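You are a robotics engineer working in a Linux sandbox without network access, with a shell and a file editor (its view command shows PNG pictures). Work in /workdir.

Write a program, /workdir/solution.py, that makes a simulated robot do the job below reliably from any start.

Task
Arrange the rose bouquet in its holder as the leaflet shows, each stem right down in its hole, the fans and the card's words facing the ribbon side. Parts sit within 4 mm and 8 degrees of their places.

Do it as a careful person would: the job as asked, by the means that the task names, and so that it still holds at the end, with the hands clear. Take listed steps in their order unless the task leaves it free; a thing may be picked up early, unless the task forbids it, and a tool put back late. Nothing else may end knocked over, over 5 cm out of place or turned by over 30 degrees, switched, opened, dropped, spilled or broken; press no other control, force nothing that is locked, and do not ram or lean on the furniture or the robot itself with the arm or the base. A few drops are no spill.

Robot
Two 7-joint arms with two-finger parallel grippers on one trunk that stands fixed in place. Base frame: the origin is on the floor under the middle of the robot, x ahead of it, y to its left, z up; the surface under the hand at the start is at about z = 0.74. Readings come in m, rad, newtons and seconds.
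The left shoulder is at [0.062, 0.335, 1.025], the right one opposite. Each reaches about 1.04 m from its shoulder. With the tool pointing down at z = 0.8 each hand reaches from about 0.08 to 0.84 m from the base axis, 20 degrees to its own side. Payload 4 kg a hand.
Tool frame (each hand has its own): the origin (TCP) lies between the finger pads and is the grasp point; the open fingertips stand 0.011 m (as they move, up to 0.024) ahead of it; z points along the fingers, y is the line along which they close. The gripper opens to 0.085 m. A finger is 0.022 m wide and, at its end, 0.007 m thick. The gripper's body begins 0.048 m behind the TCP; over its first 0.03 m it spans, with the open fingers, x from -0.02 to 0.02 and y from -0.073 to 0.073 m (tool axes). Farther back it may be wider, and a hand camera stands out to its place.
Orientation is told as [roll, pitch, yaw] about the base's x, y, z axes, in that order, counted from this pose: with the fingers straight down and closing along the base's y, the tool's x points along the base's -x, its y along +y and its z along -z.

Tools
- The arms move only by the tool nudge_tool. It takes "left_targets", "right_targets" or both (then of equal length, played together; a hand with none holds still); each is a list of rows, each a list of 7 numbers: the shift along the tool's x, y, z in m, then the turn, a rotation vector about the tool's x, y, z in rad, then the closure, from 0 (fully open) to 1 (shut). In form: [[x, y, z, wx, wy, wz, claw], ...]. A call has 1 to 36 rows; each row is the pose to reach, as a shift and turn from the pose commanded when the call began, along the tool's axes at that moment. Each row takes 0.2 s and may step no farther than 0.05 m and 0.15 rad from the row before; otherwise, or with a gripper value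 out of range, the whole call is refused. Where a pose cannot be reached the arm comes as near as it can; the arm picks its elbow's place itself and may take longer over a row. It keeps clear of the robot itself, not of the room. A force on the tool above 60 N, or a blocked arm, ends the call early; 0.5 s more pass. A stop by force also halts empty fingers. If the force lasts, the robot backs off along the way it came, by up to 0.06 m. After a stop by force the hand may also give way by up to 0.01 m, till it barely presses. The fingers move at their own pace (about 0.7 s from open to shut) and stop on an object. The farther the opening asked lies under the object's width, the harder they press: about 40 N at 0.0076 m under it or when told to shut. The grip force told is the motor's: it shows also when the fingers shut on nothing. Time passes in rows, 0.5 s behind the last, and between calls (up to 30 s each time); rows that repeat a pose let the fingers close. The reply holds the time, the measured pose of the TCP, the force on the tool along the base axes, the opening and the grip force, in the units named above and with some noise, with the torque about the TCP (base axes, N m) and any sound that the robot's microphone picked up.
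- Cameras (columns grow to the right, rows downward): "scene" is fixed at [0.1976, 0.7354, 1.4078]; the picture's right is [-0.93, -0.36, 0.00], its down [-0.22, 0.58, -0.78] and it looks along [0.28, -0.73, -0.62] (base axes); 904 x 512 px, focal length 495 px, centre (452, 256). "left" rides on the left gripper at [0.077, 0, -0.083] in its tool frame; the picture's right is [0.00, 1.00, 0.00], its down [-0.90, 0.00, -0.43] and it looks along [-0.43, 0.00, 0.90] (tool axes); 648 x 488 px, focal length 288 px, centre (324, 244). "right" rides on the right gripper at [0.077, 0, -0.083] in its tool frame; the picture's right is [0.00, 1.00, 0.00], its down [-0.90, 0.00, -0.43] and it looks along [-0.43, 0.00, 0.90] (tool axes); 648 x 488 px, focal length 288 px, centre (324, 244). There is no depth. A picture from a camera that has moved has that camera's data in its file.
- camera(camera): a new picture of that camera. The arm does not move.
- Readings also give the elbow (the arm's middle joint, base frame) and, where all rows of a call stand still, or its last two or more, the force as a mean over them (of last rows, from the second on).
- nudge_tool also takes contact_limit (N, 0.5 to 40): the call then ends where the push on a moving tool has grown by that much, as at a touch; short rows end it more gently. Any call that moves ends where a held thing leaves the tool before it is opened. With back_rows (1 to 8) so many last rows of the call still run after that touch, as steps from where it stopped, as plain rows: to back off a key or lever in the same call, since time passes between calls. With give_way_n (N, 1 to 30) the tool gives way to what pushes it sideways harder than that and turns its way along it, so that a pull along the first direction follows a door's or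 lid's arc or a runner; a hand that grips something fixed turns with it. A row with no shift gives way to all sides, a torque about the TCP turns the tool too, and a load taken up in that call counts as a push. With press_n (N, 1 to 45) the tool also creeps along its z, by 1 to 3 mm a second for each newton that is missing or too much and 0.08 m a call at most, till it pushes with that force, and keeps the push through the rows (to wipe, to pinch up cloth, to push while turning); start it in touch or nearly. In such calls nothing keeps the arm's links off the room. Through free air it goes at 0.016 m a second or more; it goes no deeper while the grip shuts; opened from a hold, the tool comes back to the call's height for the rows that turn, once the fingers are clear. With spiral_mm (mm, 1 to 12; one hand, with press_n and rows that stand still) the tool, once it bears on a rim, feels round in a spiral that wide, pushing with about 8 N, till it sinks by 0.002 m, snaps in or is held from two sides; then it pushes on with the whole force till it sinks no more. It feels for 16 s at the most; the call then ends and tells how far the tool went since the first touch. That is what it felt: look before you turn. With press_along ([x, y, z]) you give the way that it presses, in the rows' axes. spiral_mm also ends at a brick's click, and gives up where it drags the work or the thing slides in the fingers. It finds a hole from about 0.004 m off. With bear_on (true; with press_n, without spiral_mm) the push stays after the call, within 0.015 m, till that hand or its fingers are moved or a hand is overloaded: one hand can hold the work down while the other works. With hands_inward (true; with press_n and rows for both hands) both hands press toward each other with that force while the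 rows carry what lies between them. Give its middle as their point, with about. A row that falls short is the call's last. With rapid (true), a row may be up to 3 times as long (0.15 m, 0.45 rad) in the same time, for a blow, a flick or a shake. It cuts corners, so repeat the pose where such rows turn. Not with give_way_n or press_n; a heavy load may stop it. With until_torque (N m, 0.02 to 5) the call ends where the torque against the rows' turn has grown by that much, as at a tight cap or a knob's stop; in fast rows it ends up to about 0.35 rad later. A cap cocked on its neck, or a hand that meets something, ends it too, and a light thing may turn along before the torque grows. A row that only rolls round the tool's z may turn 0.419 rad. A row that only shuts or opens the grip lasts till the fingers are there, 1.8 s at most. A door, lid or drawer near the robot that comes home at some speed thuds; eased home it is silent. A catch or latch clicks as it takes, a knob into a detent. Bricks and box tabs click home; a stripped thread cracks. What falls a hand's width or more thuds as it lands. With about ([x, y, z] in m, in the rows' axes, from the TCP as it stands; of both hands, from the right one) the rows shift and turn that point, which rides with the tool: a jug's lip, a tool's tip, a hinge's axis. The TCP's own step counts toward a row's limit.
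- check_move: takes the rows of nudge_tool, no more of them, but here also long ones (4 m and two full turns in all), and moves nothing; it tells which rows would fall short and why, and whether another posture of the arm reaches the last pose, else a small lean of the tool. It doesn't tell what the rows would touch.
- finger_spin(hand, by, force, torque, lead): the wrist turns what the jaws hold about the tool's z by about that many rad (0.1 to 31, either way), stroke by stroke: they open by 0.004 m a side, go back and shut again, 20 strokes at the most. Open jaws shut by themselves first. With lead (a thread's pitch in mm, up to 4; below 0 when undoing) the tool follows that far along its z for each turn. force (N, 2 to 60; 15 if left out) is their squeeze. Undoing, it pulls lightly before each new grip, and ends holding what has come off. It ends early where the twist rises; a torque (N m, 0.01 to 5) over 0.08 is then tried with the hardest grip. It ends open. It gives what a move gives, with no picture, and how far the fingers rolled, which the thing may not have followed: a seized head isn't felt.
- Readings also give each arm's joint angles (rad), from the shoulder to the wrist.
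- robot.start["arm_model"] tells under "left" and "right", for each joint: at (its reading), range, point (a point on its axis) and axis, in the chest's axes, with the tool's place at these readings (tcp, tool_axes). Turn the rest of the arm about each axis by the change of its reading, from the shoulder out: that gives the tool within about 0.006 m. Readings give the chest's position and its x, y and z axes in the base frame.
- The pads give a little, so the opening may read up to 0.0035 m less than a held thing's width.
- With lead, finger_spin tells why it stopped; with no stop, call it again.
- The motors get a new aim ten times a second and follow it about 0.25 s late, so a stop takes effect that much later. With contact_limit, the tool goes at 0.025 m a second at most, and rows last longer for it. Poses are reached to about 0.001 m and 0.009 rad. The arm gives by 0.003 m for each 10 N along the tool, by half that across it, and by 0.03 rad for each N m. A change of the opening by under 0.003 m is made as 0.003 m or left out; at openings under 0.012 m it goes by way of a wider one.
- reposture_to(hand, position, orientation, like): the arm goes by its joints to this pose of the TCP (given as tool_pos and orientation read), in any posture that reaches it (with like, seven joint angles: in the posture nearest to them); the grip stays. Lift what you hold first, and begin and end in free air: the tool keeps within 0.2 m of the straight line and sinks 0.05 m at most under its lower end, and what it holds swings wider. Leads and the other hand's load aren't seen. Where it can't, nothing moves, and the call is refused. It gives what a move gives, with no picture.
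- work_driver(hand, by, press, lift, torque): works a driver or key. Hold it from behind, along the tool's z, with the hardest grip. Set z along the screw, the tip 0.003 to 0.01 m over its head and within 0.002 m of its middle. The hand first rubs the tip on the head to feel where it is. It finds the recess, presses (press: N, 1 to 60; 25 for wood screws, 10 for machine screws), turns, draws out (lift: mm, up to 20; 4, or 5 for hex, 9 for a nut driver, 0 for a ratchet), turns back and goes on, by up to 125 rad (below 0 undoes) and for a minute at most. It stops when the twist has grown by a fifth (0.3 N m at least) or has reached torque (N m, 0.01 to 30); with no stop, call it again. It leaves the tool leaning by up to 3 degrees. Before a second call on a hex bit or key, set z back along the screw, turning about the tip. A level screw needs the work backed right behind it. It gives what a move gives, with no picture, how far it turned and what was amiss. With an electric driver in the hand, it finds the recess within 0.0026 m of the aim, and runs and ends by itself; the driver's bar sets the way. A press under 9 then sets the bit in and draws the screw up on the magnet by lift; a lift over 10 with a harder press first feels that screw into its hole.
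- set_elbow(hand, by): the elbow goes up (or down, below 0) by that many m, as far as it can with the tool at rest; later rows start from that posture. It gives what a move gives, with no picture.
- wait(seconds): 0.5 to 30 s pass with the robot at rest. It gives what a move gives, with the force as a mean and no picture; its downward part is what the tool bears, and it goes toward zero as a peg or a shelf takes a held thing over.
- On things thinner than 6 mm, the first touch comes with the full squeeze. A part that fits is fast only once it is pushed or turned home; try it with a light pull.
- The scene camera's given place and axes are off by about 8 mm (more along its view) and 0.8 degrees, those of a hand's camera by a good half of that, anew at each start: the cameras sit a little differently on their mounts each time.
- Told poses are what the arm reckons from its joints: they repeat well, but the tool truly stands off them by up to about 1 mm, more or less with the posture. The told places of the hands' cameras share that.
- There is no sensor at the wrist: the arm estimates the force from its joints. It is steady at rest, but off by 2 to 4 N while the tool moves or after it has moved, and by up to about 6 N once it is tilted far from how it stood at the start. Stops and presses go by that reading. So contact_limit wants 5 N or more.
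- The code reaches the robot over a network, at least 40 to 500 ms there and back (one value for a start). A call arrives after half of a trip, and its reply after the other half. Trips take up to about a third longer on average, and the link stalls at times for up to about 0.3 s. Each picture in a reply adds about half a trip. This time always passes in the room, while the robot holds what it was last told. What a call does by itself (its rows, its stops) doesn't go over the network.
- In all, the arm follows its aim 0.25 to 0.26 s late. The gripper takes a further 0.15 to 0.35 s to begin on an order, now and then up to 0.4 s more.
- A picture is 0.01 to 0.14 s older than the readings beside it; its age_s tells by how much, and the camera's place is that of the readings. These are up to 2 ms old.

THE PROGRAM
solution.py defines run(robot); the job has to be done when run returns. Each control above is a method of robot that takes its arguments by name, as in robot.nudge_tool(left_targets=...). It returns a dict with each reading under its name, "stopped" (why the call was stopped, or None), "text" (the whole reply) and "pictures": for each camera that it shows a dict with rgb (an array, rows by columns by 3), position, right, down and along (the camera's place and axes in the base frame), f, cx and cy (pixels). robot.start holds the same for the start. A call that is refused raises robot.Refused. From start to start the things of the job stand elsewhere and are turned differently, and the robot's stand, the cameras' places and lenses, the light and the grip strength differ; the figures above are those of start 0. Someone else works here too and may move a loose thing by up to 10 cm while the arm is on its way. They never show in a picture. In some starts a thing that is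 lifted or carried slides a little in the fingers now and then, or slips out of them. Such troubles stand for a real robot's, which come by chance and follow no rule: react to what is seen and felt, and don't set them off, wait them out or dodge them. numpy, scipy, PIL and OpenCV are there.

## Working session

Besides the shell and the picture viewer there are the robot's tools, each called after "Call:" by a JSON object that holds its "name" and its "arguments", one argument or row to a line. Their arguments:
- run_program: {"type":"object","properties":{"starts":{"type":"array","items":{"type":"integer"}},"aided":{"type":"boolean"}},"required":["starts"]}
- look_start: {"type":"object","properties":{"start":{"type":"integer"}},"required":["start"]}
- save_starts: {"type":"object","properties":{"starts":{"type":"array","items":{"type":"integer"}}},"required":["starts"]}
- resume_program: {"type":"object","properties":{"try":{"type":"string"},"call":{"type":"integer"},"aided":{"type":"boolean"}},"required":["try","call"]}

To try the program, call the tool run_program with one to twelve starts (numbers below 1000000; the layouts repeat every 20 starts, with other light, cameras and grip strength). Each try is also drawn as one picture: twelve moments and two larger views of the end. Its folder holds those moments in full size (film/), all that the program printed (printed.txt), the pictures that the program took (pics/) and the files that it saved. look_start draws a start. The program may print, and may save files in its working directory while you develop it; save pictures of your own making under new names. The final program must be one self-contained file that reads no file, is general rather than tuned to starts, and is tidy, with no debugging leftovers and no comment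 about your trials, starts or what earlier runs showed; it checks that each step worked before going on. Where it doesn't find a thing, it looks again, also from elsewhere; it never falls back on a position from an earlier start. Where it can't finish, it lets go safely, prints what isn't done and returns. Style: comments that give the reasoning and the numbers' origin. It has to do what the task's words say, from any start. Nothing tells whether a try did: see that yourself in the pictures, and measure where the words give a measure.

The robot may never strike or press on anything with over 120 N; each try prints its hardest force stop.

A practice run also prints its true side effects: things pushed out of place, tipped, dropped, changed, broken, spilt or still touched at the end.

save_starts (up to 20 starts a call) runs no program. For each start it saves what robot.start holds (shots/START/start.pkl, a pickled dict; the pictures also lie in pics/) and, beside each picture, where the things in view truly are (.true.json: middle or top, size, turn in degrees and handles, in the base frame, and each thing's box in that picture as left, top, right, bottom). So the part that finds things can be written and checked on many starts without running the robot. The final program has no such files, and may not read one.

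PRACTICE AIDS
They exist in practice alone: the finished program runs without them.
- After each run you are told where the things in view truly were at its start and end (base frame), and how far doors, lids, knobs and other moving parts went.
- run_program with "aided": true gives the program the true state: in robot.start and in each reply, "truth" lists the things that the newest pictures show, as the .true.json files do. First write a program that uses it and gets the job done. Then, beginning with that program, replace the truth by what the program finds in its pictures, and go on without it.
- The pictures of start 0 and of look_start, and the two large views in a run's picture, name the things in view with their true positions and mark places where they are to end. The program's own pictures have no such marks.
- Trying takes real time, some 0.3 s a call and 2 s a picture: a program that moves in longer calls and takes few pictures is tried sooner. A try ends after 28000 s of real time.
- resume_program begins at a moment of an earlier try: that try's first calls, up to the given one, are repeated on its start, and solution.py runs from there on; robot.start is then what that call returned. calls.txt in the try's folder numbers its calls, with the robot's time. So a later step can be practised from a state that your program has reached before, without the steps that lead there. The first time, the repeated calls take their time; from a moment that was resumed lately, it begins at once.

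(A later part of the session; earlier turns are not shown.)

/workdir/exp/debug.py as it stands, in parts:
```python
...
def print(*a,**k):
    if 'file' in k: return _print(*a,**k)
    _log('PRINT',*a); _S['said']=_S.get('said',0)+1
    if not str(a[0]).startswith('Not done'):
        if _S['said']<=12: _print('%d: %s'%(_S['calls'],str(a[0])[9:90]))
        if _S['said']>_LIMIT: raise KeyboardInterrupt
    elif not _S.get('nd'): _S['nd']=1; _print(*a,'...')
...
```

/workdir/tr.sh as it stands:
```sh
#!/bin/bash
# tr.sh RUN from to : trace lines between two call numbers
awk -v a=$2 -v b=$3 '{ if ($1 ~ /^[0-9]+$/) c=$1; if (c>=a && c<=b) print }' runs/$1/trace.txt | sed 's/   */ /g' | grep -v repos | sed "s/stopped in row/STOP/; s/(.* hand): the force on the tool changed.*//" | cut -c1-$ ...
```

```bash
cd /workdir; ./tr.sh 022_start120 1405 1600 150 | grep -v "> take_stock\|> choose" | head -70; python3 - <<'EOF'
import cv2
im=cv2.imread('/workdir/runs/022_start120/film.png'); print(im.shape); h=im.shape[0]; cv2.imwrite('/workdir/tmp/a.png',im[int(h*0.6):])
EOF
```

```text
1416 2461.6 < follow holder moved False 0.20 pics [1409, 1412, 1416] [0.4s]
1416 2461.6 < measure_holes holde@[0.446 0.008 0.775] t0 s0.56 err[ 0.3 0.3 -0. ] tt0 15:[0.1 0. ] 16:[-0.1 0. ] [0.1s]
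1416 2461.6 > look_closely left fan@[0.606 0.213 0.843] t2 s0.92
1426 2475.6 < take_stock 2 loose
 fan@[0.606 0.215 0.843] t2 s0.88
 fan@[0.572 0.324 0.843] t2 s0.78 [0.1s]
1426 2475.6 < choose left fan@[0.606 0.215 0.843] t2 s0.88 slant 15 w0.004 cost 0.7 -> fan in socket 1 [0.4s]
1426 2475.6 > pick fan [0.6021 0.2104 0.937 ]
1427 2478.1 l nudge [0.6184 0.2264 1.0414] F [-0.8 0.8 -2.8] w15.9 g0 
1433 2482.8 < still_there True 0.00 fan@[0.606 0.215 0.843] t2 s0.88 [0.1s]
1434 2486.4 l nudge 6.0 [0.6013 0.2076 0.9478] F [ 0.2 2.5 -2. ] w15.9 g0 
1435 2488.6 l nudge 6.0 [0.6023 0.2098 0.9371] F [-0.9 2.4 -2.9] w15.9 g0 
1437 2491.2 l nudge [0.6023 0.2098 0.9373] F [-1.3 2.3 -2.7] w4.1 g17 
1438 2495.0 > gauge_stem 
1445 2506.2 l nudge [0.417 0.2546 1.0792] F [ 1.4 0.8 -1.3] w0.0 g16 STOP 6 (left hand): the held thing left the tool; the comman
1446 2507.3 l wait [0.417 0.2546 1.0792] F [ 1.6 0.7 -0.8] w0.0 g17 
1447 2508.4 l wait [0.417 0.2546 1.0793] F [ 1.7 0.7 -0.8] w0.0 g16 
1448 2509.5 l wait [0.417 0.2546 1.0792] F [ 1.6 0.7 -0.9] w0.0 g16 
1448 2509.5 ! SETBACK gauge_stem the fan is no longer in the left hand
1448 2509.5 PRINT Setback: the fan is no longer in the left hand
1449 2510.6 l wait [0.417 0.2546 1.0792] F [ 1.7 0.6 -0.8] w0.0 g16 
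1450 2511.7 l wait [0.417 0.2546 1.0792] F [ 1.8 0.7 -0.8] w0.0 g17 
1451 2512.8 l wait [0.417 0.2546 1.0792] F [ 1.6 0.6 -0.8] w0.0 g16 
1451 2512.8 > survey_table 
1511 2567.4 < follow rack moved False 0.92 pics [1454, 1457, 1460, 1463, 1466, 1469, 1472, 1475, 1478, 1481, 1484, 1487, 1490, 1493, 1496, 1499, 1502,
1511 2567.4 < follow holder moved False 0.39 pics [1454, 1457, 1460, 1463, 1466, 1469, 1472, 1475, 1478, 1481, 1484, 1487, 1490, 1493, 1496, 1499, 150
1511 2567.4 < take_stock 2 loose
 fan@[0.574 0.324 0.843] t1 s0.94
 NEW fan@[0.442 0.324 0.75 ] t91 s0.96 [2.3s]
1511 2567.4 < choose left fan@[0.574 0.324 0.843] t1 s0.94 slant 15 w0.004 cost 0.7 -> fan in socket 1 [0.3s]
1511 2567.4 > inspect left
1520 2582.6 < follow holder moved False 0.31 pics [1514, 1517, 1520] [0.1s]
1520 2582.6 < measure_holes holde@[0.446 0.008 0.775] t0 s0.56 err[ 0.1 0.4 -0. ] tt0 15:[ 0.1 -0. ] 16:[-0.1 -0. ] [0.1s]
1520 2582.6 > look_closely left fan@[0.574 0.324 0.843] t1 s0.94
1531 2600.9 < take_stock 2 loose
 fan@[0.573 0.323 0.843] t1 s0.88 [0.1s]
1531 2600.9 < choose left fan@[0.573 0.323 0.843] t1 s0.88 slant 0 w0.004 cost 1.2 -> fan in socket 2 [0.4s]
1531 2600.9 > pick fan [0.5721 0.3231 0.9375]
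1532 2603.2 l nudge [0.5402 0.3677 1.0336] F [ 0.7 0.2 -2.3] w15.9 g0 
1541 2618.0 < still_there True 0.00 fan@[0.573 0.323 0.843] t1 s0.88 [0.1s]
1542 2621.7 l nudge 6.0 [0.5721 0.3237 0.949 ] F [-2.4 1.3 -3.8] w15.9 g0 
1543 2623.8 l nudge 6.0 [0.5721 0.3226 0.9375] F [-1.6 1.1 -3.8] w15.9 g0 
1545 2626.4 l nudge [0.572 0.3227 0.9378] F [-2.2 1.5 -3.7] w4.1 g17 
1546 2630.2 > gauge_stem 
1561 2654.2 < find_held 0.93 pics [1555, 1557, 1559, 1561] [0.1s]
1561 2654.2 < gauge_stem tip [0.9 0.2 0.6] tilt [-1.2 0.3] fan@[0.453 0.294 0.966] t1 s0.00 [1.3s]
1561 2654.2 > seat fan in socket 2 goal [ 0.3777 -0.0643 0.78 ]
1568 2666.7 < follow holder moved False 0.20 pics [1568] [0.2s]
1569 2673.7 l nudge 6.0 [ 0.3749 -0.0634 1.006 ] F [-1.4 1.9 -2.1] w4.1 g17 
1570 2674.7 l nudge 6.0 [ 0.3749 -0.063 1.006 ] F [-1.6 1.9 -1.4] w4.1 g17 
1572 2679.7 l nudge 6.0 [ 0.3748 -0.063 0.9863] F [ 0.7 0.7 -2. ] w4.1 g18 
1573 2682.9 l nudge 7.0 [ 0.3744 -0.0639 0.971 ] F [ 0.3 1.1 -2.6] w4.1 g18 STOP 13 
1574 2683.9 > let_go off [-0.3 0.1 2.8] mm
1575 2685.6 l nudge [ 0.3744 -0.0631 0.9718] F [ 0.7 -0.1 -3.1] w12.7 g0 
1576 2688.6 < choose left fan@[0.442 0.324 0.75 ] t91 s0.96 slant 0 w0.0047 cost 3.1 -> fan in the rack [4.3s]
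1576 2688.6 > inspect left
1579 2696.9 ! SETBACK inspect the left camera can't get a look
1579 2696.9 PRINT Setback: the left camera can't get a look
1579 2696.9 < choose left fan@[0.442 0.324 0.75 ] t91 s0.96 slant 0 w0.0047 cost 3.1 -> fan in the rack [4.4s]
1579 2696.9 > inspect left
1582 2703.4 ! SETBACK inspect the left camera can't get a look
1582 2703.4 PRINT Setback: the left camera can't get a look
1582 2703.4 < choose left fan@[0.442 0.324 0.75 ] t91 s0.96 slant 0 w0.0047 cost 3.1 -> fan in the rack [4.5s]
1582 2703.4 > inspect left
1585 2710.0 ! SETBACK inspect the left camera can't get a look
1585 2710.0 PRINT Setback: the left camera can't get a look
1585 2710.0 < choose left fan@[0.442 0.324 0.75 ] t91 s0.96 slant 0 w0.0047 cost 3.1 -> fan in the rack [4.6s]
1585 2710.0 > inspect left
1588 2716.8 ! SETBACK inspect the left camera can't get a look
1588 2716.8 PRINT Setback: the left camera can't get a look
(1000, 1280, 3)
```

View /workdir/tmp/a.png

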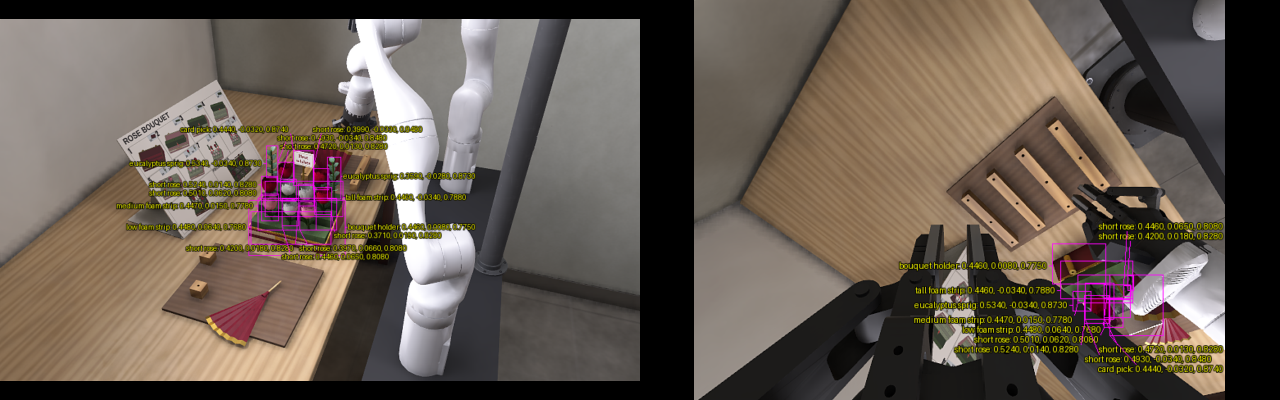

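```bash
cd /workdir; wc -l src/*.py; cat src/a_base.py src/b_view.py
```

```text
   156 src/a_base.py
   107 src/b_view.py
   297 src/c_arm.py
   325 src/d_things.py
   547 src/e_survey.py
   233 src/f_scene.py
   113 src/g_cell.py
   285 src/h_plan.py
   141 src/i_hands.py
   189 src/j_job.py
  2393 total
"""Arranges the rose bouquet in its holder as the leaflet shows."""
import collections
import functools
import itertools
from dataclasses import dataclass, replace

import cv2
import numpy as np
from scipy import ndimage
from scipy.optimize import least_squares
from scipy.spatial.transform import Rotation
from scipy.stats import siegelslopes


# ----------------------------------------------------------------------------------------------
# Geometry. Lengths are in m, angles in rad; a pose is a 4 x 4 matrix in the base frame.
# ----------------------------------------------------------------------------------------------

X, Y, Z = np.eye(3)
DEG = np.pi / 180


def length(v):
    return np.sqrt(np.einsum("...i,...i->...", v, v))


def unit(v):
    v = np.asarray(v, float)
    return v / np.maximum(length(v), 1e-12)[..., None]


def heading(azimuth, slope=0.0):
    """The direction at this azimuth that rises by this slope."""
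    return np.array([np.cos(azimuth) * np.cos(slope), np.sin(azimuth) * np.cos(slope), np.sin(slope)])


def sphere(count):
    """Directions spread evenly over all sides."""
    steps = np.arange(count) + 0.5
    return heading(steps * np.pi * (3 - np.sqrt(5)), np.arcsin(1 - 2 * steps / count)).T


def turn(vectors):
    """Rotation matrices from rotation vectors."""
    vectors = np.asarray(vectors, float)
    return Rotation.from_rotvec(vectors.reshape(-1, 3)).as_matrix().reshape(vectors.shape + (3,))


def turn_vector(matrices):
    return Rotation.from_matrix(matrices).as_rotvec()


def frame(z, x=None):
    """Axes (as columns) with this z, and with x as near to the given one as can be."""
    z = unit(z)
    if x is None or length(np.cross(z, x)) < 1e-6:
        x = np.eye(3)[np.argmin(np.abs(z))]
    y = unit(np.cross(z, x))
    return np.stack([np.cross(y, z), y, z], 1)


def pose(position=(0, 0, 0), axes=np.eye(3)):
    position, axes = np.asarray(position, float), np.asarray(axes, float)
    matrix = np.zeros(np.broadcast_shapes(position.shape[:-1], axes.shape[:-2]) + (4, 4))
    matrix[..., :3, :3], matrix[..., :3, 3], matrix[..., 3, 3] = axes, position, 1
    return matrix


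def spun(angle):
    """The pose that is turned by this angle about z."""
    return pose(axes=turn(np.multiply.outer(angle, Z)))


def shifted(poses, shift):
    return pose(poses[..., :3, 3] + shift, poses[..., :3, :3])


def inverse(poses):
    return np.linalg.inv(poses)


def carry(poses, points):
    """Points given in the frame of each pose, seen from the base."""
    points = np.asarray(points, float)
    if points.ndim == 1:
        return poses[..., :3, :3] @ points + poses[..., :3, 3]
    return points @ np.swapaxes(poses[..., :3, :3], -1, -2) + poses[..., None, :3, 3]


def between(first, last, shares):
    """Poses on the straight way from one pose to another."""
    shares = np.asarray(shares, float)[:, None]
    twist = turn_vector(first[:3, :3].T @ last[:3, :3])
    return pose(first[:3, 3] + shares * (last[:3, 3] - first[:3, 3]), first[:3, :3] @ turn(shares * twist))


class Solid:
    """A box, or a cylinder about its z, that stands for a part of a thing or of the robot."""

    def __init__(self, place, half, is_round=False):
        self.place, self.half, self.is_round = place, np.asarray(half, float), is_round

    @staticmethod
    def box(x, y, z):
        low, high = np.sort(np.array([x, y, z], float), 1).T
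        return Solid(pose((low + high) / 2), (high - low) / 2)

    @staticmethod
    def rod(radius, start, end):
        start, end = (np.multiply(Z, p) if np.isscalar(p) else np.asarray(p, float) for p in (start, end))
        return Solid(pose((start + end) / 2, frame(end - start)), [radius, radius, length(end - start) / 2], True)

    def at(self, place):
        return Solid(place @ self.place, self.half, self.is_round)

    def grown(self, by):
        return Solid(self.place, np.maximum(self.half + by, 0.0005), self.is_round)

    def distance(self, points):
        """How far the points lie outside; below zero inside."""
        local = np.abs((points - self.place[:3, 3]) @ self.place[:3, :3])
        if self.is_round:
            out = np.stack([np.hypot(local[..., 0], local[..., 1]), local[..., 2]], -1) - self.half[1:]
        else:
            out = local - self.half
        return length(np.maximum(out, 0)) + np.minimum(out.max(-1), 0)

    def skin(self, spacing):
        """Points on the surface, about this far apart."""
        lines = [np.linspace(-1, 1, int(np.ceil(2 * h / spacing)) + 1) for h in self.half]
        grid = np.stack(np.meshgrid(*lines), -1).reshape(-1, 3)
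        grid = grid[np.abs(grid).max(1) == 1]
        if self.is_round:
            grid[:, :2] = unit(grid[:, :2]) * np.abs(grid[:, :2]).max(1, keepdims=True)
        return carry(self.place, grid * self.half)

    def hides(self, eye, points):
        """Whether the solid, taken as a box, lies on the sight line from the eye to each point."""
        axes = self.place[:3, :3]
        start, way = (eye - self.place[:3, 3]) @ axes, (points - eye) @ axes + 1e-12
        half = self.half * ([0.85, 0.85, 1] if self.is_round else 1)
        a, b = (-half - start) / way, (half - start) / way
        enter, leave = np.minimum(a, b).max(-1), np.maximum(a, b).min(-1)
        return (enter < leave) & (enter < 1) & (leave > 0)


def clearance(points, solids, enough=0.05):
    """The least distance from each set of points (last but one axis) to the solids, up to `enough`."""
    least = np.full(points.shape[:-2], float(enough))
    low, high = points.min(-2), points.max(-2)
    middle, radius = (low + high) / 2, length(high - low) / 2
    for solid in solids:
        near = solid.distance(middle) - radius < least
        if near.any():
            least[near] = np.minimum(least[near], solid.distance(points[near]).min(-1))
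    return least


# ----------------------------------------------------------------------------------------------
# Pictures
# ----------------------------------------------------------------------------------------------

class View:
    """A picture of a hand's camera, with the means to get from its pixels to the room and back."""

    def __init__(self, picture, arm, robot_parts):
        self.rgb, self.arm, self.robot_parts = picture["rgb"], arm, robot_parts
        self.told = pose(picture["position"], frame(picture["along"], picture["right"]))
        self.focal = float(picture["f"])
        self.middle = np.array([picture["cx"], picture["cy"]]) - 0.5    # pixel centres are whole numbers

    @property
    def place(self):
        return self.told @ self.arm.mount

    @property
    def eye(self):
        return self.place[:3, 3]

    def project(self, points):
        place, middle = self.place.astype(points.dtype), self.middle.astype(points.dtype)
        local = (points - place[:3, 3]) @ place[:3, :3]
        return local[..., :2] * (self.focal / np.maximum(local[..., 2:], 1e-3)) + middle

    def shows(self, points):
        return (np.abs(self.project(points) - self.middle) < self.middle).all(-1)

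    def sees(self, point, solids):
        return self.shows(point) and not any(solid.hides(self.eye, point) for solid in self.robot_parts + solids)

    def rays(self, pixels):
        flat = (np.asarray(pixels, float) - self.middle) / self.focal
        return unit(np.concatenate([flat, np.ones_like(flat[..., :1])], -1) @ self.place[:3, :3].T)

    def on_level(self, pixels, height):
        rays = self.rays(pixels)
        return self.eye + rays * (height - self.eye[2]) / np.minimum(rays[..., 2:], -1e-3)


# Where the hand can show in its own picture, at any opening (column, row).
OWN_HAND = np.array([[0, 350], [130, 330], [180, 283], [470, 283], [520, 330], [648, 350], [648, 488], [0, 488]])


def landmarks(view):
    """Marked points of a picture: their sight lines in the camera's frame, and their descriptions.

    They are sought in the picture as it would look from straight above, where level surfaces look
    the same in all views.
    """
    size, spacing = 640, 0.0011
    middle = view.on_level(view.middle - [0, 90], 0.76)
    corner = middle - np.array([1, 1, 0]) * size * spacing / 2
    grid = np.dstack([*np.meshgrid(np.arange(size), np.arange(size)), np.zeros((size, size))])
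    pixels = view.project(corner + grid * spacing).astype(np.float32)
    free = cv2.fillPoly(np.full(view.rgb.shape[:2], 255, np.uint8), [OWN_HAND], 0)
    free = cv2.erode(cv2.remap(free, pixels, None, cv2.INTER_NEAREST), np.ones((11, 11)))
    grey = cv2.remap(cv2.cvtColor(view.rgb, cv2.COLOR_RGB2GRAY), pixels, None, cv2.INTER_CUBIC)
    grey = (np.sqrt(grey / 255) * 255).astype(np.uint8)      # brings out what lies in the shade
    sift = cv2.SIFT_create(1500, contrastThreshold=0.012, enable_precise_upscale=True)
    spots = {spot.pt: cv2.KeyPoint(*spot.pt, spot.size, 0, 0, spot.octave) for spot in sift.detect(grey, free)}
    spots, descriptions = sift.compute(grey, list(spots.values()))
    if len(spots) < 3:
        return np.zeros((0, 3)), np.zeros((0, 128), np.float32)
    points = corner + np.array([(*spot.pt, 0) for spot in spots]) * spacing
    local = carry(inverse(view.place), points)
    return local / local[:, 2:], np.sqrt(descriptions / np.maximum(descriptions.sum(1, keepdims=True), 1))


def calibrate(arm, views):
    """Finds how the camera sits on the hand, which is told only to within some mm and half a degree.

    The mount is the one that makes the two sight lines meet for each point that shows in two
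    pictures. The pictures must differ in roll and in tilt.
    """
    marks, told, focal = [landmarks(view) for view in views], np.array([view.told for view in views]), views[0].focal
    pairs = []
    for i, k in itertools.combinations(range(len(views)), 2):
        if min(len(marks[i][0]), len(marks[k][0])) < 3:
            continue
        a, b = marks[i][0] @ told[i, :3, :3].T, marks[k][0] @ told[k, :3, :3].T
        miss = unit(np.cross(told[i, :3, 3] - told[k, :3, 3], a)) @ b.T
        gaps = np.sqrt(np.maximum(2 - 2 * marks[i][1] @ marks[k][1].T, 0))
        gaps[np.abs(miss) * focal > 15] = 2                  # the mount's error can't be more than that
        best, second = np.partition(gaps, 1, 1)[:, :2].T
        pairs += [(i, k, marks[i][0][n], marks[k][0][np.argmin(gaps[n])])
                  for n in np.flatnonzero((best < 0.7 * second) & (best < 0.45))]
    if len(pairs) < 100:
        raise Setback(f"too few points to calibrate the {arm.side} camera")
    first, second, first_rays, second_rays = map(np.array, zip(*pairs))

    def misses(mount):
        places = told @ pose(mount[:3], turn(mount[3:]))
        a = np.einsum("nij,nj->ni", places[first, :3, :3], first_rays)
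        b = np.einsum("nij,nj->ni", places[second, :3, :3], second_rays)
        base = places[first, :3, 3] - places[second, :3, 3]
        across_a, across_b = np.cross(base, a), np.cross(base, b)
        pixels = focal * (a * across_b).sum(1) / np.hypot(length(across_a), length(across_b) + 1e-9)
        return np.r_[pixels, mount / 0.02]                   # the last terms hold what the pictures leave open

    mount = np.zeros(6)
    for pixels in (4, 1, 0.35):
        mount = least_squares(misses, mount, loss="cauchy", f_scale=pixels, x_scale=0.01).x
    arm.mount = pose(mount[:3], turn(mount[3:]))
```

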